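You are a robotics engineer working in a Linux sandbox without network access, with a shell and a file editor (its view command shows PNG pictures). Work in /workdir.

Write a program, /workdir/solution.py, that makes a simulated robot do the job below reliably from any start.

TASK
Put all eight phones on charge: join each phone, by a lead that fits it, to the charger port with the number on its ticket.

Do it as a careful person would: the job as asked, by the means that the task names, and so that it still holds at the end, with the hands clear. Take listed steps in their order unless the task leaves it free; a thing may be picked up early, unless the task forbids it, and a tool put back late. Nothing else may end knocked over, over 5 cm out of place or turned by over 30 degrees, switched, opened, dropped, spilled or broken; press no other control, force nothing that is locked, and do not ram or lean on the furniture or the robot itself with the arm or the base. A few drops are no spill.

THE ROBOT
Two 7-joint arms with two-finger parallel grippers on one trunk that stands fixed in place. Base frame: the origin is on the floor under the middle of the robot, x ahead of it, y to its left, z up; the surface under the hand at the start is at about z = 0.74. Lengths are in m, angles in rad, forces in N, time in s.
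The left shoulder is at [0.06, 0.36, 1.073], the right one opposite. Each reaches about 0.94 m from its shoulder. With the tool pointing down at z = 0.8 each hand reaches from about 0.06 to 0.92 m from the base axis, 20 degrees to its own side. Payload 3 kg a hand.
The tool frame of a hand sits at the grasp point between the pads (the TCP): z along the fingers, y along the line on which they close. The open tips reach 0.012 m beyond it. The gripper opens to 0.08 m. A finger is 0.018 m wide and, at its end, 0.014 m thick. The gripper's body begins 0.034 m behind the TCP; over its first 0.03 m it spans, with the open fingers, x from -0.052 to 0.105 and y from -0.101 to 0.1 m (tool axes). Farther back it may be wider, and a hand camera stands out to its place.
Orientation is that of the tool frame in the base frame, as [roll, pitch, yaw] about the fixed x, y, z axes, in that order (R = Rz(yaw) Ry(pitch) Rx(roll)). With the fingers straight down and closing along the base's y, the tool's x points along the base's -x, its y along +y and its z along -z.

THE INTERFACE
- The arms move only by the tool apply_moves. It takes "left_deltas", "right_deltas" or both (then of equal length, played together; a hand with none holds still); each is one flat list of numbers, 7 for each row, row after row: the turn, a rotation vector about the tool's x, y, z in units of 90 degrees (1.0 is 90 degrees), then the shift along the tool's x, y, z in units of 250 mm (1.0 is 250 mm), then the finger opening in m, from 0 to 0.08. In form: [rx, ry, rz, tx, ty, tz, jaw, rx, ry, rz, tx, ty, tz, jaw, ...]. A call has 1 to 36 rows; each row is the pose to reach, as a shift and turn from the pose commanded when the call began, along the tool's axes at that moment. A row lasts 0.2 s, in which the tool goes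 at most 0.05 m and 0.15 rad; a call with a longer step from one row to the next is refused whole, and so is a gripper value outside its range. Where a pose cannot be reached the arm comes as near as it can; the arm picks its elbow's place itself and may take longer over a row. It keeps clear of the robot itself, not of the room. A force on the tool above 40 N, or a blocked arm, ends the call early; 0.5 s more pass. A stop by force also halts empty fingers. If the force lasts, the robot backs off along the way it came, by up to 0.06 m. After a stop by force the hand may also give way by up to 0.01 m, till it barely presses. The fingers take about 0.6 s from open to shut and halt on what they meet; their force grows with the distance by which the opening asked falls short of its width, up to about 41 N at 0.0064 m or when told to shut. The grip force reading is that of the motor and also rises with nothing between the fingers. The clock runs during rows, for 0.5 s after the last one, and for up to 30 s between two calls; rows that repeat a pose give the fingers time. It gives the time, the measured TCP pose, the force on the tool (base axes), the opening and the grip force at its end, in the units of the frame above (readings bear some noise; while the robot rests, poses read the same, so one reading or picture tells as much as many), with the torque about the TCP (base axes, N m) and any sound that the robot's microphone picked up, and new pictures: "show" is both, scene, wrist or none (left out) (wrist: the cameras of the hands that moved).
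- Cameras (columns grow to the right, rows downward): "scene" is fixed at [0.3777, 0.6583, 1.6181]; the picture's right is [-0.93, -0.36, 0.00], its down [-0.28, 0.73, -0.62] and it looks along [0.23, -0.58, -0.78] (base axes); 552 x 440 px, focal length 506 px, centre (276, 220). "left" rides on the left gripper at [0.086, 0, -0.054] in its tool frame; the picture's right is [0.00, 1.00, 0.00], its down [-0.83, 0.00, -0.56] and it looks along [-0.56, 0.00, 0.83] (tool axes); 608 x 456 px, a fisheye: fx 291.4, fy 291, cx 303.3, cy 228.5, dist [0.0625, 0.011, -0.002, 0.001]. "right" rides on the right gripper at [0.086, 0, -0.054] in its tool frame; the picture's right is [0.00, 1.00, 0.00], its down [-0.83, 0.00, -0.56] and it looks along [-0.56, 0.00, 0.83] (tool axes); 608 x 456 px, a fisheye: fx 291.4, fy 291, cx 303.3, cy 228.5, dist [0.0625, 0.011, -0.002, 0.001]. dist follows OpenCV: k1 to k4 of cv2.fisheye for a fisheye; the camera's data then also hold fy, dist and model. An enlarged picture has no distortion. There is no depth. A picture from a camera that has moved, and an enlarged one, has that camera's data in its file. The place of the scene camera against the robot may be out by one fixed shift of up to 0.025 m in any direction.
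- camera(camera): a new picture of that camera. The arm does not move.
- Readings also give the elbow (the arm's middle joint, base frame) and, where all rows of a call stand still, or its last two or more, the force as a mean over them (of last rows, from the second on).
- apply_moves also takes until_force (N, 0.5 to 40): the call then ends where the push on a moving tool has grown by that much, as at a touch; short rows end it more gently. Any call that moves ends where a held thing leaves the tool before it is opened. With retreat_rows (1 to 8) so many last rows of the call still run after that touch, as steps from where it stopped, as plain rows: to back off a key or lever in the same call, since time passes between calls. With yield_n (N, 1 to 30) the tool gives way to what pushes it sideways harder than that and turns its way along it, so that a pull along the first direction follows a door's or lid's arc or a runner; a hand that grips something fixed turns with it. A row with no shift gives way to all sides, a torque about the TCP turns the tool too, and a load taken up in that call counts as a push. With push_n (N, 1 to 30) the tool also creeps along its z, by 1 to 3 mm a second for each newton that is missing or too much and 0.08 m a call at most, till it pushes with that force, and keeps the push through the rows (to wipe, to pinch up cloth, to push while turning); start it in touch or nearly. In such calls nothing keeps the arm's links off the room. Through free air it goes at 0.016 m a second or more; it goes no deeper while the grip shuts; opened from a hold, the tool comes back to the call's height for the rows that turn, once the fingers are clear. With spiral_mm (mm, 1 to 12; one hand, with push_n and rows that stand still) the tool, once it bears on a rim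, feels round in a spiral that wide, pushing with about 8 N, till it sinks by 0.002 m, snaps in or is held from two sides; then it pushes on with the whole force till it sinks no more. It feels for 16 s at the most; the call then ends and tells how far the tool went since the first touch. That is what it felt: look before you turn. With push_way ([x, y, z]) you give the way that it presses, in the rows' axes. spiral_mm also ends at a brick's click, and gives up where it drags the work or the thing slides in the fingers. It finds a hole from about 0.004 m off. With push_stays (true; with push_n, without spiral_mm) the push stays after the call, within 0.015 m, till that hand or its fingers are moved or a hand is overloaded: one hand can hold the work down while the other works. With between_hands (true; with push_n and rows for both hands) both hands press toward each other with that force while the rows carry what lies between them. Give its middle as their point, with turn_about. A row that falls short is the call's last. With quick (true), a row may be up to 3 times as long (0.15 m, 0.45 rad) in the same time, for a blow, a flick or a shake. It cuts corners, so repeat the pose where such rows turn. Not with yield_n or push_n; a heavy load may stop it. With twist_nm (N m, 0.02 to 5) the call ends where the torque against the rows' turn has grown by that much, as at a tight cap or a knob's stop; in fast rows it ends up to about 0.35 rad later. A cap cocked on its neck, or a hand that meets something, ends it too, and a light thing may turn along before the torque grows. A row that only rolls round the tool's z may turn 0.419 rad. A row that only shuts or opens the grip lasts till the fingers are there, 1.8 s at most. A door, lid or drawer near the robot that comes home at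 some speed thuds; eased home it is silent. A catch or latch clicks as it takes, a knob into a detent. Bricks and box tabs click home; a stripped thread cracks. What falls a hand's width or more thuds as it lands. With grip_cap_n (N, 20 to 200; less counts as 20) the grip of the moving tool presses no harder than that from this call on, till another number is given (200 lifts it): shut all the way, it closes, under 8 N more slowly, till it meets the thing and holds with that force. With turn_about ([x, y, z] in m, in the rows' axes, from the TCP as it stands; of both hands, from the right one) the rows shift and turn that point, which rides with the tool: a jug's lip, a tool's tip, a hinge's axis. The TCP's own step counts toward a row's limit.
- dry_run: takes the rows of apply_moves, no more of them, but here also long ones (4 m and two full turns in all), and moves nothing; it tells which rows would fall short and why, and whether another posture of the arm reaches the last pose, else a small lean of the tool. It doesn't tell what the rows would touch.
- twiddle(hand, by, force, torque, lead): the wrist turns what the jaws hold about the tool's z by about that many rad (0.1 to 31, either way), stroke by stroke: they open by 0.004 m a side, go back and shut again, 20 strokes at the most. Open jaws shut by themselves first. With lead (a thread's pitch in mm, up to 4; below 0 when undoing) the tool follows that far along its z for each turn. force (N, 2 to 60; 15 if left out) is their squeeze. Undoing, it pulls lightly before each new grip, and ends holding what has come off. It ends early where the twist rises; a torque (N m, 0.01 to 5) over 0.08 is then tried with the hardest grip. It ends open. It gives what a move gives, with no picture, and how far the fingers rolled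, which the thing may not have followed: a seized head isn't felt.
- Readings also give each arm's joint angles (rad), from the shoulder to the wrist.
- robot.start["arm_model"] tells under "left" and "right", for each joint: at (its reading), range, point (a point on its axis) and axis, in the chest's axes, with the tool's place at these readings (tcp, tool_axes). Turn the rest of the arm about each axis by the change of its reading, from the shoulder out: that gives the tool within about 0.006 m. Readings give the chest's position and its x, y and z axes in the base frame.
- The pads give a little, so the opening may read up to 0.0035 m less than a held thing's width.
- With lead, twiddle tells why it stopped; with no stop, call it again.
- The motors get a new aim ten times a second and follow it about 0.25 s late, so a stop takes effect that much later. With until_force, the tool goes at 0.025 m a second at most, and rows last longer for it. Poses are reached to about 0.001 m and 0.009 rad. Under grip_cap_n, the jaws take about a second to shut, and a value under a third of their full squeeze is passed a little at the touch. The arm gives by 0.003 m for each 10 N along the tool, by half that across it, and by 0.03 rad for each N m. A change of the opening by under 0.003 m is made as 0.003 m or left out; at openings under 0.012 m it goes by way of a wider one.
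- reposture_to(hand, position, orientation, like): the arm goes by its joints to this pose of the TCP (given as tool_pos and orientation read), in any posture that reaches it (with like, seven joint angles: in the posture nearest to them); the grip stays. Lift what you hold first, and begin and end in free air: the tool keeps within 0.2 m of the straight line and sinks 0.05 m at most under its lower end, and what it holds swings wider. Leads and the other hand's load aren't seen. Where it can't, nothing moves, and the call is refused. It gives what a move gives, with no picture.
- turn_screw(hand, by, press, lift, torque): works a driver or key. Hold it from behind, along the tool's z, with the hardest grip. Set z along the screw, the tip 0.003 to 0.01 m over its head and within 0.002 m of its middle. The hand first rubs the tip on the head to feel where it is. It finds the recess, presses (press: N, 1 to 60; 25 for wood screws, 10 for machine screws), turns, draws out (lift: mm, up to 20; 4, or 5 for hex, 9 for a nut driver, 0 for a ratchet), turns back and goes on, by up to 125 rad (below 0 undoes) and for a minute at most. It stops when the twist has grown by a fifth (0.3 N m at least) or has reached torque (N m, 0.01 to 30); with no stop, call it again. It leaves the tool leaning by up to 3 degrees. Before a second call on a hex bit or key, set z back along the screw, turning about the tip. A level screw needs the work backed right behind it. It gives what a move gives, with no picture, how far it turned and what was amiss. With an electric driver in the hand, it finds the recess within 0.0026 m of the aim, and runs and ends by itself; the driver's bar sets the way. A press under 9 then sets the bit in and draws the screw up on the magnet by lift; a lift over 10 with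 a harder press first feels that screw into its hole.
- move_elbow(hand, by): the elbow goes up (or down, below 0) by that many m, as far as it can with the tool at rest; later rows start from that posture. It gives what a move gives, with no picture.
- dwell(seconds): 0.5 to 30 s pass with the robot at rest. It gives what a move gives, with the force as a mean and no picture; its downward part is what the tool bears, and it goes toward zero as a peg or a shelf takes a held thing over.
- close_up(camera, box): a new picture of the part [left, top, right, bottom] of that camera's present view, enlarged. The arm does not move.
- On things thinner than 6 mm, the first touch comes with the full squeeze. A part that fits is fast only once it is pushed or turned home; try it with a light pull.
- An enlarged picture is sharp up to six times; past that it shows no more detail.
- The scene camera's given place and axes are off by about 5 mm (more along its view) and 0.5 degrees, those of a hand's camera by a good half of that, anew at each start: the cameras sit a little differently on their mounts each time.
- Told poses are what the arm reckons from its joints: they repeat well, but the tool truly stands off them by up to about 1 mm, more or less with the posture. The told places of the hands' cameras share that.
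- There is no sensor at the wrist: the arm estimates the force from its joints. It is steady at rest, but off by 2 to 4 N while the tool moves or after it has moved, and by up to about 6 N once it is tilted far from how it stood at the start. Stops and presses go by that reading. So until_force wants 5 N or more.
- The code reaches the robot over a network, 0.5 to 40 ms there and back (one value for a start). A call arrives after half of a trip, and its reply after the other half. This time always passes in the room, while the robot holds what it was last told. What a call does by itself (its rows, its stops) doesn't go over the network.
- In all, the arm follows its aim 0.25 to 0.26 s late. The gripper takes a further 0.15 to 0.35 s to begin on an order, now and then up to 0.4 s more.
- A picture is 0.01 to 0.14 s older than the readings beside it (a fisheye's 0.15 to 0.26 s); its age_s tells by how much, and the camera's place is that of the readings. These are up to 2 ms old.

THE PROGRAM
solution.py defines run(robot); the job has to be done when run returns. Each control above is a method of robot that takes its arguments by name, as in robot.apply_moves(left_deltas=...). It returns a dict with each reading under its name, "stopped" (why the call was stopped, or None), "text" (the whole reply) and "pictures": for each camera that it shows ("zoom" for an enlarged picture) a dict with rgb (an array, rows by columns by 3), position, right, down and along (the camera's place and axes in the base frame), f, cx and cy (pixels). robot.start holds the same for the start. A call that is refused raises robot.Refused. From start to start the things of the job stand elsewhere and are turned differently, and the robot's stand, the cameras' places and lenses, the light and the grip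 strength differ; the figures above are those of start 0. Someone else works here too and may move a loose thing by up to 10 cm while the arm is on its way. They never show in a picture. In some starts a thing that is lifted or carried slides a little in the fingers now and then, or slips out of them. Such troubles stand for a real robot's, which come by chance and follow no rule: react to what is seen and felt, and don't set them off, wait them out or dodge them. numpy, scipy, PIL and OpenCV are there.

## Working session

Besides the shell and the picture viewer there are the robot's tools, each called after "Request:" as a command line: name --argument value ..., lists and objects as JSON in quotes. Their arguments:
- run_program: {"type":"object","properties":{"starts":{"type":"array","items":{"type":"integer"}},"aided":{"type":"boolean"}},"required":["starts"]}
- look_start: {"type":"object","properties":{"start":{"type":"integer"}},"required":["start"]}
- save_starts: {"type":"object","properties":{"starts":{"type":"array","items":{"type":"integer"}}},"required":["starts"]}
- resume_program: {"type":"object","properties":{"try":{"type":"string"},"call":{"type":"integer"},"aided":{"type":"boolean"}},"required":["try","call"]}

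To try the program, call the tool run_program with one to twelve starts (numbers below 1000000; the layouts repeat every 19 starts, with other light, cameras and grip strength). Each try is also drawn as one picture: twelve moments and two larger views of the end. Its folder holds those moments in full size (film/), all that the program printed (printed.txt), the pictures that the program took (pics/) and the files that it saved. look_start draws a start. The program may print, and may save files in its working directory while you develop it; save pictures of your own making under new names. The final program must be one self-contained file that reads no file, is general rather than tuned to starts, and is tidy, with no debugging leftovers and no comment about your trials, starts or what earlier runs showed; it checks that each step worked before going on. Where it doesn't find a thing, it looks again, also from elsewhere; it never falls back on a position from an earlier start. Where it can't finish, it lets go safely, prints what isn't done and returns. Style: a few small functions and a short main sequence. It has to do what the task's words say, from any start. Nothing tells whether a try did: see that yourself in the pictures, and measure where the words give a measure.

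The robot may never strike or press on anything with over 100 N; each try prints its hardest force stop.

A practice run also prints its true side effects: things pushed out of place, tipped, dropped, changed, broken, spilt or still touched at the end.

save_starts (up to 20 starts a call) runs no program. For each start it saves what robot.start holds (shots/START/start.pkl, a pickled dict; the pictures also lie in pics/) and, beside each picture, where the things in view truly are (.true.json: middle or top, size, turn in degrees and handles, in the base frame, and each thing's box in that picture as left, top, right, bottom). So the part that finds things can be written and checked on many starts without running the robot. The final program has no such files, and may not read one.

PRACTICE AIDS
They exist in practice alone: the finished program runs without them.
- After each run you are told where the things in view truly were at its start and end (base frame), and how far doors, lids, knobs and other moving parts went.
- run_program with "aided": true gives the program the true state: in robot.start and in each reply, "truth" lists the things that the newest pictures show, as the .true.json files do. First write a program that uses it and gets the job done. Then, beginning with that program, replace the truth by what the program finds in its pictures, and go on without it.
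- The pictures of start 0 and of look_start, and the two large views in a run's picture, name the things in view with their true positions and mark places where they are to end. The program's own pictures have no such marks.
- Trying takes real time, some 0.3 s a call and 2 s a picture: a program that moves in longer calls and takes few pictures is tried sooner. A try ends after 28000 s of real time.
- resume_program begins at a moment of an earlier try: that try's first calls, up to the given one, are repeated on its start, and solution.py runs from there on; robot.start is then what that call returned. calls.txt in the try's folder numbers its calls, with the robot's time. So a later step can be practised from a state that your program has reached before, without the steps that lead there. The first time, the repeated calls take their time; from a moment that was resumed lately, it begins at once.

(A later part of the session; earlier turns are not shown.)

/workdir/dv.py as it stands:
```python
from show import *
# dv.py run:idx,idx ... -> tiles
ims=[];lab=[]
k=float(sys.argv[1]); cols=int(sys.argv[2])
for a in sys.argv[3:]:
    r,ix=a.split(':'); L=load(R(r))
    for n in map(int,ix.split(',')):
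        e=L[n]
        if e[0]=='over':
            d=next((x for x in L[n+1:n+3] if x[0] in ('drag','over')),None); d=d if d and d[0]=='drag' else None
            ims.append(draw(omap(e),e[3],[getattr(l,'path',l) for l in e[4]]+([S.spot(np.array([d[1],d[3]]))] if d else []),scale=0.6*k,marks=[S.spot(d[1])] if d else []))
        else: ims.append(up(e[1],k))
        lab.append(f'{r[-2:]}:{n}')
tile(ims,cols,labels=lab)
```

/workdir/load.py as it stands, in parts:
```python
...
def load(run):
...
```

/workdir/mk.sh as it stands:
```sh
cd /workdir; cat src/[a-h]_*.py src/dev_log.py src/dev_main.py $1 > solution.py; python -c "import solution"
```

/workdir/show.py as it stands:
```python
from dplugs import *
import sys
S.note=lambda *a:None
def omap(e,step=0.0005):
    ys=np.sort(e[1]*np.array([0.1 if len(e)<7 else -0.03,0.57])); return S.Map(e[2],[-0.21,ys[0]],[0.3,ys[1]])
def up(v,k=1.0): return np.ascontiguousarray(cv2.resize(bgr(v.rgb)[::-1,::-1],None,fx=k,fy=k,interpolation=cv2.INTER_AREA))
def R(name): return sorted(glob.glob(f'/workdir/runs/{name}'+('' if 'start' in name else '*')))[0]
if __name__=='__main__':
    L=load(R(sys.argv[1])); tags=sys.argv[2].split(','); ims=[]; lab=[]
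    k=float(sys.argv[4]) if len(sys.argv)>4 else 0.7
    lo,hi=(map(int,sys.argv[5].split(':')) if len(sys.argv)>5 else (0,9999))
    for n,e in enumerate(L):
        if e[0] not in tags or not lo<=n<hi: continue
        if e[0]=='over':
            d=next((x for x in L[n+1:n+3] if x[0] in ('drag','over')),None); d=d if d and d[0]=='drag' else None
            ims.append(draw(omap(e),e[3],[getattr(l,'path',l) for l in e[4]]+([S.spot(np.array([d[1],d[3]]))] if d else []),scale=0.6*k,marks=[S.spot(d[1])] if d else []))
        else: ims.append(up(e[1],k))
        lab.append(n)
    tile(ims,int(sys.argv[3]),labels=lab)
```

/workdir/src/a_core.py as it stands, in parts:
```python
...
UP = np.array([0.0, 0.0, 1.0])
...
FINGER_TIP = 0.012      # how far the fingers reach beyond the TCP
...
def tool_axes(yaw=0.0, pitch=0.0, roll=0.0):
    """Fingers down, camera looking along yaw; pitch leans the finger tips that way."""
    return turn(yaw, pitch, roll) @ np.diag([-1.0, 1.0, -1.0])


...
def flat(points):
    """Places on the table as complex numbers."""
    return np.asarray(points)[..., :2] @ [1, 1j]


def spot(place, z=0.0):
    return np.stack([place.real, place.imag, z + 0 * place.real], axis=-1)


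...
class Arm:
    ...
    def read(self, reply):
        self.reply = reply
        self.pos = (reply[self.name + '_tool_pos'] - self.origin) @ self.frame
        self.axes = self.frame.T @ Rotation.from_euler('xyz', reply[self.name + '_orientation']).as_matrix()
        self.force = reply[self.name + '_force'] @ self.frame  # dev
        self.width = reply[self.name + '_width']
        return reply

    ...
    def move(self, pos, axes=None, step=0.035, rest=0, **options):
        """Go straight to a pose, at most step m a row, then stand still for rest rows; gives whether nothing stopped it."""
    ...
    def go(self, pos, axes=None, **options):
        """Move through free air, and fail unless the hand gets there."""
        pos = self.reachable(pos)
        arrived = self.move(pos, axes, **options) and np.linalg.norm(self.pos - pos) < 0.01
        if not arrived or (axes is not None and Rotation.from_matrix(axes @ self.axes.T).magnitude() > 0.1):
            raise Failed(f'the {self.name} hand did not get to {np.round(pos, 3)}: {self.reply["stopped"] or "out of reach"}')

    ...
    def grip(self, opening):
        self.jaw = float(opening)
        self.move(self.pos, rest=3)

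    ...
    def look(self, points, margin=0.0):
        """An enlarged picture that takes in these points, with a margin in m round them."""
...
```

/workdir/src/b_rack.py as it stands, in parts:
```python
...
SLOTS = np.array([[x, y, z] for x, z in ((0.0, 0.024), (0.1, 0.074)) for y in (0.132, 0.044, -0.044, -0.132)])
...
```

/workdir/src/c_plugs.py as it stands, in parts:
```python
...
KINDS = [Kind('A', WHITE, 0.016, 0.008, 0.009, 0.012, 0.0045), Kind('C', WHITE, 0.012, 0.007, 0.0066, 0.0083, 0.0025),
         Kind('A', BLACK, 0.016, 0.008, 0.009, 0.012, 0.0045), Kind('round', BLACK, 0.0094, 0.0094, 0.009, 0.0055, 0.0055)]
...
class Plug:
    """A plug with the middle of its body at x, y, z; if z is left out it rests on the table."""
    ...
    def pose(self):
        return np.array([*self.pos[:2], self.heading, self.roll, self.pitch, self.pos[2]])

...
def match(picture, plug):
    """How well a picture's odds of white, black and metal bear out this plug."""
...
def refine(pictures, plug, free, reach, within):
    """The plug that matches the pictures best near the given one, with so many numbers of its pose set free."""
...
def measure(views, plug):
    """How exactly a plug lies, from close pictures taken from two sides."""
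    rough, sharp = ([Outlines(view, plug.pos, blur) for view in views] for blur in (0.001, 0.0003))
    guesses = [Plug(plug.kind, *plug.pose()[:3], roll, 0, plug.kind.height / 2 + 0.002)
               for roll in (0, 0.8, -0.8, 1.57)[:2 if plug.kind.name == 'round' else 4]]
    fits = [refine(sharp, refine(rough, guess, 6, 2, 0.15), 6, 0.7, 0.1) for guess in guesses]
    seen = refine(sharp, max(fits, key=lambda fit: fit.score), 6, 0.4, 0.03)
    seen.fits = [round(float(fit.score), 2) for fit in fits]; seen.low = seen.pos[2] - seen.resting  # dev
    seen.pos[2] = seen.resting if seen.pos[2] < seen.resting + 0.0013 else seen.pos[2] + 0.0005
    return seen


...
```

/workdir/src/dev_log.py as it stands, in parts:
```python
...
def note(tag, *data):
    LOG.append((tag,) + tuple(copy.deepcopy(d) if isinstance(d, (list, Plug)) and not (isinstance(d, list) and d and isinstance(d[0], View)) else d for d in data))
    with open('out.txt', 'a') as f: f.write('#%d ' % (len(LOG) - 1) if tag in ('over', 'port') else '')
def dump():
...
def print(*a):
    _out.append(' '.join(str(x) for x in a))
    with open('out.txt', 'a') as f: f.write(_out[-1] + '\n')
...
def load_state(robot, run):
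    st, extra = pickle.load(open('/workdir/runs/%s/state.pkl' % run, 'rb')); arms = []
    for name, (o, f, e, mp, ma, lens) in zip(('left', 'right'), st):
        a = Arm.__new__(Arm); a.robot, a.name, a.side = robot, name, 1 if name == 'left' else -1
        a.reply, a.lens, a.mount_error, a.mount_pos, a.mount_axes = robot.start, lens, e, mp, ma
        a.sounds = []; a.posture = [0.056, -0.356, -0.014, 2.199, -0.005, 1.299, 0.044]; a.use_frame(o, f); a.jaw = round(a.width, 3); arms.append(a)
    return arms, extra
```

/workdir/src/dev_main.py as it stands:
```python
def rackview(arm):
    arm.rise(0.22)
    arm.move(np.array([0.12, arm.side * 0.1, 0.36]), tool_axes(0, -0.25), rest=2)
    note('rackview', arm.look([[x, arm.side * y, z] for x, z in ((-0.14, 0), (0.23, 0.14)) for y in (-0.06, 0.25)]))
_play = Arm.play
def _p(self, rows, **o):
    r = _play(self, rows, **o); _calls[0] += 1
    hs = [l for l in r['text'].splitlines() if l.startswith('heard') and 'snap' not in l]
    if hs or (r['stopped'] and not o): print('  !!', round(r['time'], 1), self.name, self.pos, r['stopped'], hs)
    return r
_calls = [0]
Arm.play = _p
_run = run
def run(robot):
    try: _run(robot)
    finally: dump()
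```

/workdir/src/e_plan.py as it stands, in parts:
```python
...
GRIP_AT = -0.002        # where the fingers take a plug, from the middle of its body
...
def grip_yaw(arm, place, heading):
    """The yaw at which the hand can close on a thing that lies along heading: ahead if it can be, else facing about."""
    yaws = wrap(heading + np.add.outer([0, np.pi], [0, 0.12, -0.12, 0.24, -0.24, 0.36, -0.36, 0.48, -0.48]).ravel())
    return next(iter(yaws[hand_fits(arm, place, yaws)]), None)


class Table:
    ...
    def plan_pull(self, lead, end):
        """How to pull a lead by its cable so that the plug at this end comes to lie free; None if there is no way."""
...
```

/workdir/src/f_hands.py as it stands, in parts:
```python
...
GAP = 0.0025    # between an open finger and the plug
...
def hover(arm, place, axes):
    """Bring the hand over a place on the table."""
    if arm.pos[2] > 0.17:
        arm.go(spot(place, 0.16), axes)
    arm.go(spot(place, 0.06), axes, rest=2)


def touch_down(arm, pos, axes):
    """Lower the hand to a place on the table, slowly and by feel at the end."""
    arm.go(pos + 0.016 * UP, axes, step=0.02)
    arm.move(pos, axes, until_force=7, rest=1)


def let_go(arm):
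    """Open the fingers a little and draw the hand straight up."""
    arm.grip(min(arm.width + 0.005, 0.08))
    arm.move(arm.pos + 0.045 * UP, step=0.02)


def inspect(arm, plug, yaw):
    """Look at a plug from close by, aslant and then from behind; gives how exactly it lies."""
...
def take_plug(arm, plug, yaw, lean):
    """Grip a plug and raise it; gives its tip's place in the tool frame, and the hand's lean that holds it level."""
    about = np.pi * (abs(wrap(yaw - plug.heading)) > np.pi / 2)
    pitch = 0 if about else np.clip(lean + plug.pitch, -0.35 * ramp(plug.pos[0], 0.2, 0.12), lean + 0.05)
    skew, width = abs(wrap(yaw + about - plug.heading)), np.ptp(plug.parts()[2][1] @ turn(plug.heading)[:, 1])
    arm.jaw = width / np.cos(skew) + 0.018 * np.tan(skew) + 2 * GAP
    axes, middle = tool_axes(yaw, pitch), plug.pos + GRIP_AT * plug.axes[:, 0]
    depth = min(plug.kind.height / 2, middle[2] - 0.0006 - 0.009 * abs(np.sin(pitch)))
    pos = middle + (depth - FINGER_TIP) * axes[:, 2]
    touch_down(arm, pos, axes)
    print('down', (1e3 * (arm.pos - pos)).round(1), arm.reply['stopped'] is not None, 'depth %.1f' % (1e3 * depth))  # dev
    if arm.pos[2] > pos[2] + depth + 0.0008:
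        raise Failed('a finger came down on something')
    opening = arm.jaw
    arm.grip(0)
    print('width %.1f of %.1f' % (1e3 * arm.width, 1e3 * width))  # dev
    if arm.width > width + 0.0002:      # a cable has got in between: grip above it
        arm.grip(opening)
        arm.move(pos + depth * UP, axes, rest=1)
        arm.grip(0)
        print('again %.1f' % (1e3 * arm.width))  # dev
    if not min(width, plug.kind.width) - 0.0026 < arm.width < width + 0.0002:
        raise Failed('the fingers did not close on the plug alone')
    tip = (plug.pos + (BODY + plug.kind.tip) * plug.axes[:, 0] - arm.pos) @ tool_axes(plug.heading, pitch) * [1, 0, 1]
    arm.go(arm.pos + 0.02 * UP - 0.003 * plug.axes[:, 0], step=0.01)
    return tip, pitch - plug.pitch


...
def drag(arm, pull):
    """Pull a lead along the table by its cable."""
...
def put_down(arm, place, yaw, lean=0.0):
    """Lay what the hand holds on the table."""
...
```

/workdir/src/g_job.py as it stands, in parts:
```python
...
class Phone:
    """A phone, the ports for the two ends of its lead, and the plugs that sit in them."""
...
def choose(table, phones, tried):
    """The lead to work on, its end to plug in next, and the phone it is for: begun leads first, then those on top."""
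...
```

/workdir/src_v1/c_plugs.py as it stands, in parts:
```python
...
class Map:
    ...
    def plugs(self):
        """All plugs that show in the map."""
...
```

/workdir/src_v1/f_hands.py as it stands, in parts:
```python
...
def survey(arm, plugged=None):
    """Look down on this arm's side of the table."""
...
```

```bash
cd /workdir; python lg.py 020 | cut -c1-220 | head -90; ls runs | tail -20
```

```text
##### 020_start0

#4 t59 AC,AC,AC,Ar GRIP(0.13,0.30,-0.24) A dn2.8 w14.8 #6 IN40
#8 t95 AC,AC,A*C,Ar GRIP(0.07,0.27,0.8) C sk0.3 r-0.55 w12.2 put
#10 t123 AC,AC,A*C,Ar GRIP(0.09,0.32,1.39) C w11.0 #12 IN41
#14 t159 AC,AC,Ar GRIP(0.25,0.38,-0.33) A w15.1 #16 IN30
#18 t194 AC,A*C,Ar GRIP(0.17,0.35,0.54) C w11.0 #20 IN31
#22 t228 AC,Ar GRIP(0.19,0.30,0.26) A w15.1 #24 IN10
#26 t261 A*C!,Ar FETCH(0.15,0.25,0.53) | fetch back 0 True | !! 273.1 left [0.1876 0.1122 0.1436] None ['heard: pop'] put
#27 t292 AC,Ar GRIP(0.07,0.36,-0.58) A p-0.14 w15.1 #29 IN10
#31 t325 A*C!,Ar GRIP(0.07,0.42,1.65) C r-1.56 | toppled
#34 t348 A*C!,Ar PULL(0.08,0.42,1.59) c1 0.08,0.36>0.08,0.32 cw1.4
#36 t371 A*C!,Ar GRIP(0.08,0.38,1.63) C r1.22 | toppled
#39 t394 A*C!,Ar PULL(0.07,0.37,1.66) c1 0.07,0.32>0.10,0.30 cw1.4
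#41 t423 A*C,Ar GRIP(0.12,0.34,1.41) C r0.17 w11.3 put
#43 t450 A*C,Ar GRIP(0.07,0.35,1.74) C r0.12 p-0.12 w11.3 #45 IN11
#47 t488 Ar GRIP(0.16,0.41,0.08) A s0.53 w15.1 #49 IN20
#51 t524 A*r FETCH(0.12,0.26,0.54) | fetch back 0 True | no grip on the plug in its port
#52 t539 A*r FETCH(0.12,0.26,0.54) | fetch back 0 True | no grip on the plug in its port
#53 t555 A*r FETCH(0.12,0.26,0.54) | fetch back 0 True | no grip on the plug in its port
#54 t570 A*r FETCH(0.12,0.26,0.54) | fetch back 0 True | no grip on the plug in its port
#55 t585 A*r FETCH(0.12,0.26,0.53) | fetch back 0 True | no grip on the plug in its port
#56 t602 A*r FETCH(0.12,0.26,0.53) | fetch back 0 True | no grip on the plug in its port
#57 t618 A*r FETCH(0.12,0.25,0.53) | fetch back 0 True | no grip on the plug in its port
##### 020_start1

#4 t59 AC,AC,AC,Ar GRIP(0.07,0.45,0.16) A s0.58 dn-0.1 w15.1 #6 IN20
#8 t96 AC,AC,AC,A*r GRIP(0.05,0.38,1.68) r r1.55 s0.38 w8.6 #10 IN21
#12 t135 AC,AC,AC GRIP(0.22,0.39,-0.1) A w15.1 #14 IN40
#16 t171 AC,AC,A*C PULL(0.16,0.33,1.25) c8 0.14,0.29>0.04,0.32 cw1.8
#18 t194 AC,AC,A*C GRIP(0.05,0.33,1.01) C low2.2 w10.8 #20 IN41
#22 t228 AC,AC GRIP(0.18,0.31,-0.1) A w15.1 #24 IN30
#26 t261 AC,A*C GRIP(0.12,0.28,1.24) C r-0.29 p-0.36 w12.1 put
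#28 t288 AC,A*C GRIP(0.07,0.33,1.57) C r-0.49 p-0.09 w12.3 put
#30 t316 AC,A*C GRIP(0.07,0.35,1.67) C r-0.54 w12.3 put
#32 t344 AC,A*C PULL(0.06,0.35,1.73) c1 0.06,0.30>0.08,0.28 cw1.7
#34 t367 AC,A*C PULL(0.07,0.33,1.84) c1 0.08,0.29>0.04,0.26 cw1.7
#36 t394 AC,A*C GRIP(0.06,0.32,1.37) C r-0.13 w11.3 #38 IN31
#40 t430 AC PULL(0.19,0.22,0.4) c6 -0.06,0.15>-0.10,0.44 cw0.0 | no grip on the cable alone
#42 t449 AC PULL(0.18,0.22,0.39) c7 -0.06,0.15>-0.10,0.44 cw1.6
#44 t480 AC GRIP(0.01,0.20,-0.73) A sk-0.1 | !! 490.0 left [0.0048 0.2045 0.0344] stopped in row 2 (left hand): the force on the tool passed its limit at 6 | the left hand did not get to [0.005 0.205 0.029]: stopped in r
#46 t497 AC PULL(0.01,0.20,-0.73) c1 -0.03,0.23>-0.02,0.30 cw1.8
#48 t520 AC GRIP(-0.01,0.26,-0.87) A w15.1 #50 IN10
#52 t554 A*C GRIP(0.06,0.33,1.11) C w11.1 #54 IN11 ckTrue ckTrue ckTrue ckTrue ckTrue ckTrue ckTrue ckTrue
##### 020_start3

#4 t57 AC,AC,AC,Ar GRIP(0.09,0.36,-0.22) A w15.0 #6 IN40
#8 t93 AC,AC,A*C,Ar GRIP(0.07,0.32,1.26) C p-0.09 low1.8 w11.0 #10 IN41
#12 t130 AC,AC,Ar GRIP(0.13,0.30,-0.33) A w15.0 #14 IN30
#16 t165 AC,A*C,Ar GRIP(0.10,0.26,0.69) C sk0.5 r-0.75 w12.0 put
#18 t192 AC,A*C,Ar GRIP(0.07,0.31,1.66) C r-0.11 w11.5 #20 NOSNAP3. NOSNAP2.9 | the C plug did not snap in put
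#22 t237 AC,A*C!,Ar GRIP(0.05,0.33,0.91) C sk-0.1 r-1.14 | toppled
#25 t258 AC,A*C!,Ar PULL(0.05,0.33,0.86) c1 0.03,0.29>0.00,0.28 cw1.8
#27 t281 AC,A*C!,Ar GRIP(0.02,0.31,1.05) C sk-0.1 r-1.12 | toppled
#30 t303 AC,A*C,Ar PULL(0.03,0.31,1.1) c4 0.01,0.21>-0.06,0.18 cw1.8 | !! 320.1 left [-0.0603  0.18    0.0251] stopped in row 4 (left hand): the held thing left the tool; the comman | the left hand did not get to [-0.06 
#32 t331 AC,A*C,Ar GRIP(0.03,0.37,1.09) C w11.0 #34 IN31
#36 t366 AC,Ar GRIP(0.20,0.44,-0.36) | !! 371.6 left [0.2235 0.5119 0.1713] stopped in row 10 (left hand): the force on the tool passed its limit at  | the left hand did not get to [0.228 0.52  0.16 ]: stopped in row 10 
#37 t378 AC,Ar PULL(0.17,0.24,-0.18) c3 -0.06,0.27>-0.08,0.46 cw1.9
#39 t403 AC,Ar GRIP(0.08,0.30,-0.83) A w15.0 #41 IN10
#43 t437 A*C,Ar GRIP(-0.02,0.25,-3.13) C sk0.5 r0.56 w12.5 put
#45 t473 A*-,Ar FETCH | fetch back 0 True | !! 485.0 left [0.1876 0.1118 0.1443] None ['heard: pop'] put
#46 t509 A-,Ar FETCH | fetch back 0 False cw1.8 put
#47 t540 -C,A!r FETCH | fetch back 1 False cw1.8 put
#48 t570 -C,A!r FETCH | fetch back 1 False cw1.8 put
#49 t600 -C,A!r GRIP(0.20,0.46,-0.42) | !! 605.5 left [0.2259 0.5084 0.1838] stopped in row 10 (left hand): the force on the tool passed its limit at  | the left hand did not get to [0.237 0.531 0.16 ]: stopped in row 10
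#50 t612 -C,A!r FETCH | fetch back 1 False cw1.8 put
#51 t641 -C,A!r FETCH | fetch back 1 False cw1.8 put
#52 t670 -C,A!r FETCH | fetch back 1 False cw1.8 put
##### 020_start5

#4 t60 AC,AC,AC,Ar GRIP(0.10,0.37,-0.37) A w15.2 #6 IN40
#8 t95 AC,AC,A*C,Ar GRIP(0.06,0.33,1.48) C low3.0 dn-0.2 w11.4 #10 IN41
#12 t132 AC,AC,Ar PULL(0.25,0.28,0.37) c3 0.03,0.31>-0.08,0.46 cw2.3
#14 t158 AC,AC,Ar GRIP(0.12,0.36,0.07) A w15.2 #16 IN30
#18 t193 AC,A*C,Ar GRIP(-0.01,0.28,-2.43) C dn3. w11.0 #20 IN31
#22 t231 AC,Ar GRIP(0.13,0.31,-0.12) A low-1.6 w15.2 #24 IN10
#26 t265 A*C!,Ar FETCH(0.11,0.23,0.33) | fetch back 0 True | !! 277.2 left [0.1874 0.1111 0.143 ] None ['heard: pop'] put
#27 t296 AC,Ar GRIP(0.08,0.35,-0.56) A p-0.11 w15.2 #29 IN10
#31 t329 A*C!,Ar GRIP(0.06,0.43,1.63) C r-1.56 | toppled
#34 t352 A*C!,Ar PULL(0.07,0.43,1.59) c1 0.07,0.37>0.08,0.32 cw2.3
#36 t375 A*C!,Ar GRIP(0.08,0.38,1.64) C r1.19 | toppled
#39 t398 A*C!,Ar PULL(0.07,0.37,1.66) c1 0.07,0.30>0.04,0.28 cw2.3
#41 t421 A*C!,Ar GRIP(0.07,0.34,1.65) C r1.43 | toppled
#44 t444 A*C!,Ar PULL(0.06,0.34,1.7) c1 0.06,0.29>0.04,0.26 cw2.3
#46 t468 A*C,Ar GRIP(0.05,0.32,1.57) C r0.73 w12.2 put
#48 t495 A*C,Ar GRIP(0.06,0.33,1.63) C r0.42 w12.5 put
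#50 t523 A*C,Ar PULL(0.06,0.33,1.64) c1 0.06,0.27>0.04,0.24 cw2.3
#52 t545 A*C,Ar GRIP(0.05,0.29,1.44) C r0.14 p-0.10 w11.8 #54 NOSNAP-1.3 NOSNAP-1.5 | the C plug did not snap in put
#56 t592 A*C,Ar GRIP(0.06,0.36,0.54) C r-0.60 w12.5 put
#58 t618 A*C,Ar PULL(0.06,0.34,0.39) c1 0.04,0.29>0.00,0.26 cw2.3
015_start19
015_start20
015_start21
015_start22
016_start19
017_start0
017_start1
017_start2
017_start3
017_start4
017_start5
017_start6
017_start7
018_start2
019_start0
020_start0
020_start1
020_start3
020_start5
021_start0
```

View /workdir/start0/pics/000_scene.png

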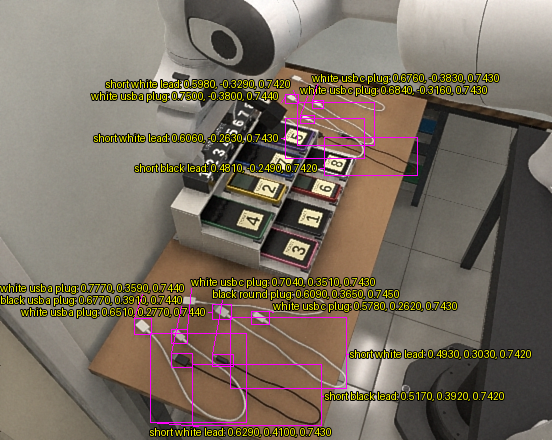

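```bash
cd /workdir
python - <<'E'
import re
s=open('src/f_hands.py').read()
s=s.replace("if not min(width, plug.kind.width) - 0.0026 < arm.width < width + 0.0002:","if not (plug.kind.height if abs(plug.roll) > 0.8 else plug.kind.width) - 0.0026 < arm.width < width + 0.0007:")
s=s.replace("if arm.width > width + 0.0002:      # a cable","if arm.width > width + 0.0007:      # a cable")
open('src/f_hands.py','w').write(s)
E
cat > src/x_exp11.py <<'E'

def setup(robot, run, side, done):
    arms, numbers = load_state(robot, run); arm = arms[side < 0]
    slots = [4, 0, 1, 5] if arm.side > 0 else [7, 3, 2, 6]
    phones = [Phone(numbers[s], 'round' if numbers[s] in (2, 6) else 'C', SLOTS[s] + UP * (0.0077 if numbers[s] in (2, 6) else 0.0053)) for s in slots]
    for ph in phones:
        for e in range(done.get(ph.number, 0)):
            p = Plug(KINDS[2 * (ph.kinds[1] == 'round') + e], 0, 0, 0); p.phone, p.port, ph.plugs[e] = ph, ph.ports[e], p
    return arms, arm, phones

def stroke(arm, yaw, angle, wait=0):
    place = flat(arm.pos); a = abs(angle)
    z = max(0.016 + 0.02 * np.sin(a), 0.101 * np.sin(a) - 0.034 * np.cos(a) + 0.012)
    arm.go(spot(place, max(z, arm.pos[2])), tool_axes(yaw, 0, angle), rest=1)
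    arm.move(spot(place, z), until_force=7, rest=1)
    if wait: arm.read(arm.robot.dwell(seconds=wait))
    arm.grip(0.025); note('drop', arm.look(spot(place, 0.01), 0.04))
    arm.move(arm.pos + 0.04 * UP); arm.go(spot(place, 0.08), tool_axes(yaw))

def refind(arm, plug, yaw):
    hover(arm, flat(plug.pos), tool_axes(yaw)); arm.go(spot(flat(plug.pos) - 0.03 * np.exp(1j * yaw), 0.14), tool_axes(yaw, -0.3), rest=2)
    return plug

def run(robot):
    try:
        arms, arm, phones = setup(robot, '020_start0', 1, {4: 2, 3: 2, 1: 1})
        table = survey(arm, phones, []); lead, end, phone = choose(table, phones, [])
        plug = lead.plugs[end]
        for angle, wait in ((-0.42, 0), (-0.42, 0), (-0.42, 0), (-0.42, 20), (-0.42, 0), (0.42, 0), (0.42, 0), (0.42, 20), (0.42, 0), (0.42, 0), (None, 0)):
            yaw = grip_yaw(arm, flat(plug.pos), plug.heading)
            try: plug = inspect(arm, plug, yaw)
            except Failed:
                table = survey(arm, phones, []); lead, end, phone = choose(table, phones, []); plug = lead.plugs[end]
                plug = inspect(arm, plug, grip_yaw(arm, flat(plug.pos), plug.heading))
            yaw = grip_yaw(arm, flat(plug.pos), plug.heading)
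            if angle is None: break
            take_plug(arm, plug, yaw, 0); print('TWIST', angle, wait); stroke(arm, yaw, angle, wait)
    finally: dump()
E
sh mk.sh src/x_exp11.py
```

```text
(no output)
```

Request:
resume_program --try "020_start0" --call 241

```text
start 0: the program crashed; ended at 406 s after 68 calls; force stops 0; side effects: cs lead7 b is still touched; picture: runs/022_start0/film.png
truly, at the start (base frame, m): short white lead middle [0.493, 0.303, 0.742]; white usb a plug middle [0.651, 0.277, 0.744], turned -104.0 degrees; white usb c plug middle [0.578, 0.262, 0.743], turned -104.0 degrees; short white lead middle [0.606, -0.263, 0.743]; white usb a plug middle [0.757, -0.306, 0.744], turned -107.0 degrees; white usb c plug middle [0.684, -0.316, 0.743], turned -107.0 degrees; short black lead middle [0.517, 0.392, 0.742]; black usb a plug middle [0.677, 0.391, 0.744], turned -95.0 degrees; black round plug middle [0.609, 0.365, 0.745], turned -95.0 degrees; short white lead middle [0.598, -0.329, 0.742]; white usb a plug middle [0.75, -0.38, 0.744], turned -113.0 degrees; white usb c plug middle [0.676, -0.383, 0.743], turned -113.0 degrees; short white lead middle [0.629, 0.41, 0.743]; white usb a plug middle [0.777, 0.359, 0.744], turned -109.0 degrees; white usb c plug middle [0.704, 0.351, 0.743], turned -109.0 degrees; short black lead middle [0.481, -0.249, 0.742]
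truly, at the end (base frame, m): short white lead middle [0.572, 0.024, 0.807]; white usb a plug middle [0.735, -0.009, 0.876], turned -90.0 degrees; white usb c plug middle [0.612, 0.107, 0.819], turned 90.0 degrees; short white lead middle [0.606, -0.263, 0.743]; white usb a plug middle [0.757, -0.306, 0.744], turned -107.0 degrees; white usb c plug middle [0.684, -0.316, 0.743], turned -107.0 degrees; short black lead middle [0.516, 0.342, 0.742]; black usb a plug middle [0.67, 0.389, 0.744], turned -86.0 degrees; black round plug middle [0.608, 0.262, 0.745], turned -120.0 degrees; short white lead middle [0.598, -0.329, 0.742]; white usb a plug middle [0.75, -0.38, 0.744], turned -113.0 degrees; white usb c plug middle [0.676, -0.383, 0.743], turned -113.0 degrees; short white lead middle [0.545, 0.028, 0.8]; white usb a plug middle [0.735, 0.023, 0.876], turned -90.0 degrees; white usb c plug middle [0.512, 0.108, 0.77], turned 90.0 degrees; short black lead middle [0.481, -0.249, 0.742]
Traceback (most recent call last):
  File "solution.py", line 1253, in run
    take_plug(arm, plug, yaw, 0); print('TWIST', angle, wait); stroke(arm, yaw, angle, wait)
    ~~~~~~~~~^^^^^^^^^^^^^^^^^^^
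  File "solution.py", line 905, in take_plug
    raise Failed('the fingers did not close on the plug alone')
<run_path>.Failed: the fingers did not close on the plug alone
```

```bash
cd /workdir; cat runs/022_start0/out.txt | cut -c1-200
```

```text
#0 leads 326 [('A*C!', 30), ('Ar', 9)] 3
choices [-9.0, 6.0]
close C 0 at [0.0669 0.4226 0.006 ] d [-0.5  0.2  0. ] hd 1.65 yaw 1.65 roll 1.57 pitch 0.00 low 0.0 score 0.79 [0.4, 0.79, 0.79, 0.79]
down [ 0.2 -0.7 -0.5] False depth 3.5
width 6.1 of 7.0
TWIST -0.42 0
close C 0 at [0.0724 0.4142 0.0099] d [ 5.5 -8.4  3.9] hd 1.63 yaw 1.65 roll -1.56 pitch -0.06 low 2.7 score 0.82 [0.16, 0.19, 0.31, 0.82]
down [-0.2  0.2 -0.5] False depth 3.5
width 6.1 of 7.1
TWIST -0.42 0
close C 0 at [0.0784 0.3988 0.0134] d [  6.  -15.3   3.5] hd 1.45 yaw 1.63 roll 0.78 pitch 0.15 low 5.4 score 0.21 [0.17, 0.21, 0.16, 0.12]
#6 leads 375 [('A*C!', 30), ('Ar', 8)] 3
choices [-9.0, 6.0]
close C 0 at [0.0803 0.4086 0.0102] d [-1.3 -0.4  4.2] hd 1.62 yaw 1.62 roll -1.56 pitch -0.06 low 3.0 score 0.78 [0.4, 0.43, 0.36, 0.78]
down [-0.8  0.1 -0.7] False depth 3.5
width 6.1 of 7.1
TWIST -0.42 0
close C 0 at [0.0855 0.4035 0.0121] d [ 5.1 -5.1  1.9] hd 1.69 yaw 1.62 roll 0.26 pitch 0.08 low 6.0 score 0.45 [0.43, 0.37, 0.35, 0.34]
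down [ 0.2 -0.1  0.4] False depth 3.5
width 6.1 of 12.8
```

```bash
cd /workdir; python dv.py 0.62 4 022:0,1,2,3,4,5,6,7,8,9
```

```text
(no output)
```

View /workdir/view/t.png

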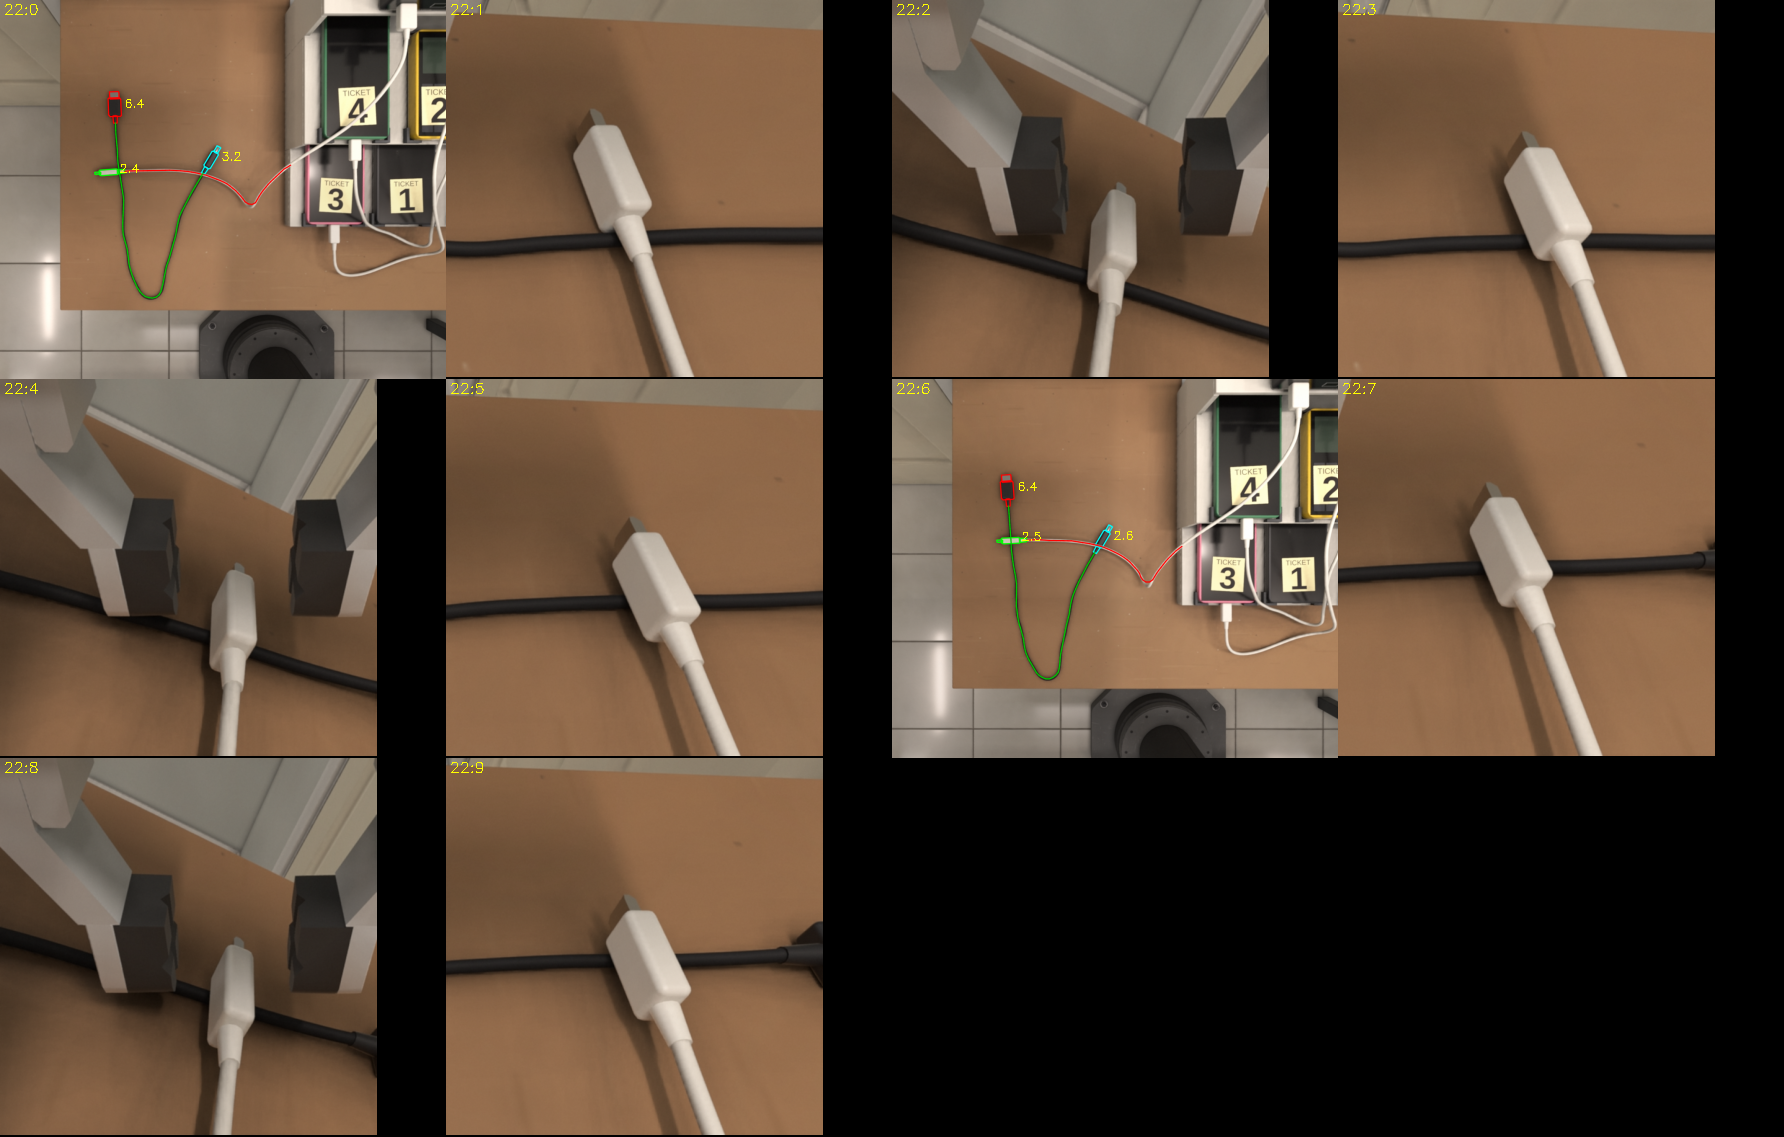

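```bash
cd /workdir
grep -n "close_up" runs/020_start0/calls.txt | awk -F: '{print $2}' | cut -c1-60 | sed -n 14,42p
python - <<'E'
s=open('src/c_plugs.py').read()
old=s[s.index("    guesses = [Plug(plug.kind, *plug.pose()[:3], roll, 0, plug.kind.height / 2 + 0.002)"):s.index("    fits = [refine(sharp")]
new='''    guesses = [max((Plug(plug.kind, *plug.pose()[:3], roll, 0, z) for z in np.arange(0.004, 0.016, 0.001)),
                   key=lambda guess: sum(match(picture, guess) for picture in rough))
               for roll in (0, 0.8, -0.8, 1.57)[:2 if plug.kind.name == 'round' else 4]]
'''
open('src/c_plugs.py','w').write(s.replace(old,new))
E
cat > dmeas.py <<'E'
from show import *
import time
for r in sys.argv[1:]:
  for d in sorted(glob.glob(f'/workdir/runs/{r}*')):
    L=load(d)
    for n,e in enumerate(L):
        if e[0]=='pair':
            t=time.time(); s=S.measure(e[1:3],e[3]); o=e[4]
            bad=abs(s.score-o.score)>0.04 or np.linalg.norm(s.pos-o.pos)>0.0007
            if bad: print(d[-10:],n,s.kind.name,'old %.2f r%.2f z%.1f new %.2f r%.2f z%.1f'%(o.score,o.roll,o.pos[2]*1e3,s.score,s.roll,s.pos[2]*1e3),s.fits,round(time.time()-t,1))
E
time python dmeas.py 022 020_start0 020_start5
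```

```text
34 48.2 s close_up
36 50.0 s close_up
38 51.5 s close_up
40 53.3 s close_up
44 58.6 s close_up
45 58.7 s close_up
46 58.7 s close_up
47 58.7 s close_up
50 67.4 s close_up
52 69.0 s close_up
62 82.5 s close_up
67 91.0 s close_up
70 95.1 s close_up
71 95.1 s close_up
72 95.1 s close_up
73 95.2 s close_up
76 103.3 s close_up
78 104.8 s close_up
92 122.7 s close_up
93 122.7 s close_up
94 122.8 s close_up
95 122.8 s close_up
98 130.8 s close_up
100 132.4 s close_up
110 145.8 s close_up
115 154.2 s close_up
119 159.1 s close_up
120 159.2 s close_up
121 159.2 s close_up
022_start0 5 C old 0.21 r0.78 z13.4 new 0.79 r-1.56 z10.1 [0.78, 0.37, 0.12, 0.29] 0.8
022_start0 9 C old 0.45 r0.26 z12.1 new 0.44 r0.28 z12.6 [0.26, 0.44, 0.37, 0.33] 0.9
real	0m16.758s
user	0m16.753s
sys	0m0.156s
```

```bash
cd /workdir; cat > src/x_setup.py <<'E'

def setup(robot, run, side, done):
    arms, numbers = load_state(robot, run); arm = arms[side < 0]
    slots = [4, 0, 1, 5] if arm.side > 0 else [7, 3, 2, 6]
    phones = [Phone(numbers[s], 'round' if numbers[s] in (2, 6) else 'C', SLOTS[s] + UP * (0.0077 if numbers[s] in (2, 6) else 0.0053)) for s in slots]
    for ph in phones:
        for e in range(done.get(ph.number, 0)):
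            p = Plug(KINDS[2 * (ph.kinds[1] == 'round') + e], 0, 0, 0); p.phone, p.port, ph.plugs[e] = ph, ph.ports[e], p
    return arms, arm, phones
E
cat > src/x_exp12.py <<'E'

def press_grip(arm, plug, yaw):
    r = abs(plug.roll); axes = tool_axes(yaw)
    width = plug.kind.width * np.cos(r) + plug.kind.height * np.sin(r)
    arm.jaw = width + 2 * GAP + 0.018 * abs(np.tan(yaw - plug.heading))
    middle = plug.pos + GRIP_AT * plug.axes[:, 0]
    tips = plug.kind.height * np.cos(r) - 0.0022
    touch_down(arm, spot(flat(middle), FINGER_TIP + tips), axes)
    arm.grip(0); print('gripped', arm.width, arm.pos, arm.force)
    note('g', arm.look(plug.pos, 0.025))
    arm.read(arm.robot.dwell(seconds=4)); print('dwelt', arm.width)
    for k in range(3):
        arm.move(arm.pos - 0.003 * UP, step=0.001, until_force=20, rest=2); print('press', arm.width, arm.pos, arm.force, arm.reply['stopped'])
        note('g', arm.look(plug.pos, 0.025))
        if arm.force[2] > 30: break
    arm.go(arm.pos + 0.02 * UP, step=0.01); print('lifted', arm.width)
    note('g', arm.look(arm.pos + arm.axes @ [0, 0, 0.012], 0.025))

def run(robot):
    try:
        arms, arm, phones = setup(robot, '020_start0', 1, {4: 2, 3: 2, 1: 1})
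        for place, heading in ((0.06+0.34j, 1.6), (0.12+0.34j, 0.8), (0.16+0.33j, 0.3), (0.0+0.33j, 1.85), (-0.05+0.28j, 1.85), (-0.03+0.33j, 1.0), (0.0+0.28j, 0.6), (0.07+0.33j, 0.0), (0.2+0.35j, 0.3), (0.15+0.40j, 1.2), (0.0+0.26j, 1.5), (None, 0)):
            table = survey(arm, phones, []); lead, end, phone = choose(table, phones, [])
            plug = lead.plugs[end]; yaw = grip_yaw(arm, flat(plug.pos), plug.heading)
            if yaw is None:
                print('no grip', plug.pos, plug.heading, plug.roll); drag(arm, table.plan_pull(lead, end)); continue
            plug = inspect(arm, plug, yaw); yaw = grip_yaw(arm, flat(plug.pos), plug.heading)
            if place is None: break
            try:
                if 0.15 < abs(plug.roll) < 0.9 and abs(plug.low) < 0.0013: press_grip(arm, plug, yaw)
                else: take_plug(arm, plug, yaw, 0)
            except Failed as f: print(f); let_go(arm); continue
            put_down(arm, place, heading)
    finally: dump()
E
sh mk.sh "src/x_setup.py src/x_exp12.py"
```

```text
(no output)
```

Request:
resume_program --try "020_start0" --call 241

```text
start 0: the program ran to its end; ended at 660 s after 256 calls; force stops 0; side effects: none; picture: runs/023_start0/film.png
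truly, at the start (base frame, m): short white lead middle [0.493, 0.303, 0.742]; white usb a plug middle [0.651, 0.277, 0.744], turned -104.0 degrees; white usb c plug middle [0.578, 0.262, 0.743], turned -104.0 degrees; short white lead middle [0.606, -0.263, 0.743]; white usb a plug middle [0.757, -0.306, 0.744], turned -107.0 degrees; white usb c plug middle [0.684, -0.316, 0.743], turned -107.0 degrees; short black lead middle [0.517, 0.392, 0.742]; black usb a plug middle [0.677, 0.391, 0.744], turned -95.0 degrees; black round plug middle [0.609, 0.365, 0.745], turned -95.0 degrees; short white lead middle [0.598, -0.329, 0.742]; white usb a plug middle [0.75, -0.38, 0.744], turned -113.0 degrees; white usb c plug middle [0.676, -0.383, 0.743], turned -113.0 degrees; short white lead middle [0.629, 0.41, 0.743]; white usb a plug middle [0.777, 0.359, 0.744], turned -109.0 degrees; white usb c plug middle [0.704, 0.351, 0.743], turned -109.0 degrees; short black lead middle [0.481, -0.249, 0.742]
truly, at the end (base frame, m): short white lead middle [0.572, 0.024, 0.807]; white usb a plug middle [0.735, -0.009, 0.876], turned -90.0 degrees; white usb c plug middle [0.612, 0.107, 0.819], turned 90.0 degrees; short white lead middle [0.606, -0.263, 0.743]; white usb a plug middle [0.757, -0.306, 0.744], turned -107.0 degrees; white usb c plug middle [0.684, -0.316, 0.743], turned -107.0 degrees; short black lead middle [0.523, 0.346, 0.742]; black usb a plug middle [0.679, 0.39, 0.744], turned -88.0 degrees; black round plug middle [0.612, 0.265, 0.745], turned -122.0 degrees; short white lead middle [0.598, -0.329, 0.742]; white usb a plug middle [0.75, -0.38, 0.744], turned -113.0 degrees; white usb c plug middle [0.676, -0.383, 0.743], turned -113.0 degrees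; short white lead middle [0.545, 0.028, 0.8]; white usb a plug middle [0.735, 0.023, 0.876], turned -90.0 degrees; white usb c plug middle [0.512, 0.108, 0.77], turned 90.0 degrees; short black lead middle [0.481, -0.249, 0.742]
```

```bash
cd /workdir; grep -v "^choices\|^down" runs/023_start0/out.txt | cut -c1-150 | sed 's/ d \[[^]]*\]//'
```

```text
#0 leads 326 [('A*C!', 30), ('Ar', 9)] 3
close C 0 at [0.0669 0.4224 0.0061] hd 1.65 yaw 1.65 roll 1.57 pitch 0.01 low 0.2 score 0.80 [0.4, 0.8, 0.8, 0.8]
width 6.1 of 7.0
put (0.06+0.34j) 1.6 0.0
#2 leads 354 [('A*C!', 28), ('Ar', 7)] 3
close C 0 at [0.0589 0.3441 0.0067] hd 1.71 yaw 1.75 roll 1.18 pitch -0.02 low 0.8 score 0.70 [0.27, 0.7, 0.7, 0.69]
width 6.1 of 10.2
put (0.12+0.34j) 0.8 0.0
#4 leads 383 [('A*C!', 28), ('Ar', 6)] 3
close C 0 at [0.1201 0.341  0.0068] hd 1.01 yaw 1.00 roll -1.57 pitch -0.07 low 0.3 score 0.76 [0.42, 0.76, 0.75, 0.76]
width 6.1 of 7.0
put (0.16+0.33j) 0.3 0.0
#6 leads 410 [('A*C!', 30), ('Ar', 6)] 3
close C 0 at [0.1651 0.3215 0.0061] hd 0.95 yaw 0.93 roll 1.57 pitch 0.01 low 0.1 score 0.82 [0.38, 0.81, 0.82, 0.81]
width 6.1 of 7.0
put 0.33j 1.85 0.0
#8 leads 439 [('A*C!', 28), ('Ar', 7)] 3
close C 0 at [0.0017 0.3428 0.0064] hd 2.21 yaw 1.87 roll 1.32 pitch 0.00 low 0.4 score 0.78 [0.41, 0.77, 0.34, 0.77]
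width 6.1 of 9.2
put (-0.05+0.28j) 1.85 0.0
#10 leads 472 [('A*C!', 27), ('Ar', 6)] 3
close C 0 at [-0.0378  0.3054  0.0063] hd 2.35 yaw 1.89 roll 1.45 pitch -0.00 low 0.8 score 0.76 [0.51, 0.75, 0.75, 0.75]
width 6.1 of 8.2
put (-0.03+0.33j) 1.0 0.0
#12 leads 507 [('A*C!', 28), ('Ar', 8)] 3
close C 0 at [-0.0111  0.3249  0.01  ] hd 2.00 yaw 1.88 roll 1.55 pitch 0.04 low 3.1 score 0.78 [0.44, 0.78, 0.78, 0.78]
width 6.1 of 7.2
put 0.28j 0.6 0.0
#14 leads 542 [('A*C!', 29), ('Ar', 7)] 3
close C 0 at [0.0207 0.3134 0.0069] hd 0.98 yaw 1.03 roll 1.20 pitch 0.04 low 0.5 score 0.79 [0.33, 0.77, 0.78, 0.78]
width 6.1 of 10.1
put (0.07+0.33j) 0.0 0.0
#16 leads 568 [('A*C!', 29), ('Ar', 7)] 3
close C 0 at [0.0812 0.3213 0.0064] hd 0.71 yaw 0.73 roll 1.35 pitch -0.01 low 1.1 score 0.66 [0.34, 0.66, 0.66, 0.66]
width 6.1 of 9.0
put (0.2+0.35j) 0.3 0.0
#18 leads 595 [('A*C!', 24), ('Ar', 6)] 3
close C 0 at [0.185  0.3328 0.0065] hd 0.37 yaw 0.39 roll 1.31 pitch 0.01 low 0.3 score 0.72 [0.36, 0.71, 0.71, 0.71]
width 6.1 of 9.3
put (0.15+0.4j) 1.2 0.0
#20 leads 622 [('A*C!', 28), ('Ar', 6)] 3
close C 0 at [0.1514 0.3241 0.0066] hd 0.45 yaw 0.47 roll 1.31 pitch 0.01 low 0.5 score 0.71 [0.36, 0.7, 0.71, 0.7]
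width 6.1 of 9.3
put 0.26j 1.5 0.0
#22 leads 650 [('A*C!', 29), ('Ar', 6)] 3
close C 0 at [-0.0036  0.2917  0.0065] hd 1.72 yaw 1.76 roll 1.29 pitch 0.01 low 0.3 score 0.70 [0.28, 0.69, 0.7, 0.69]
```

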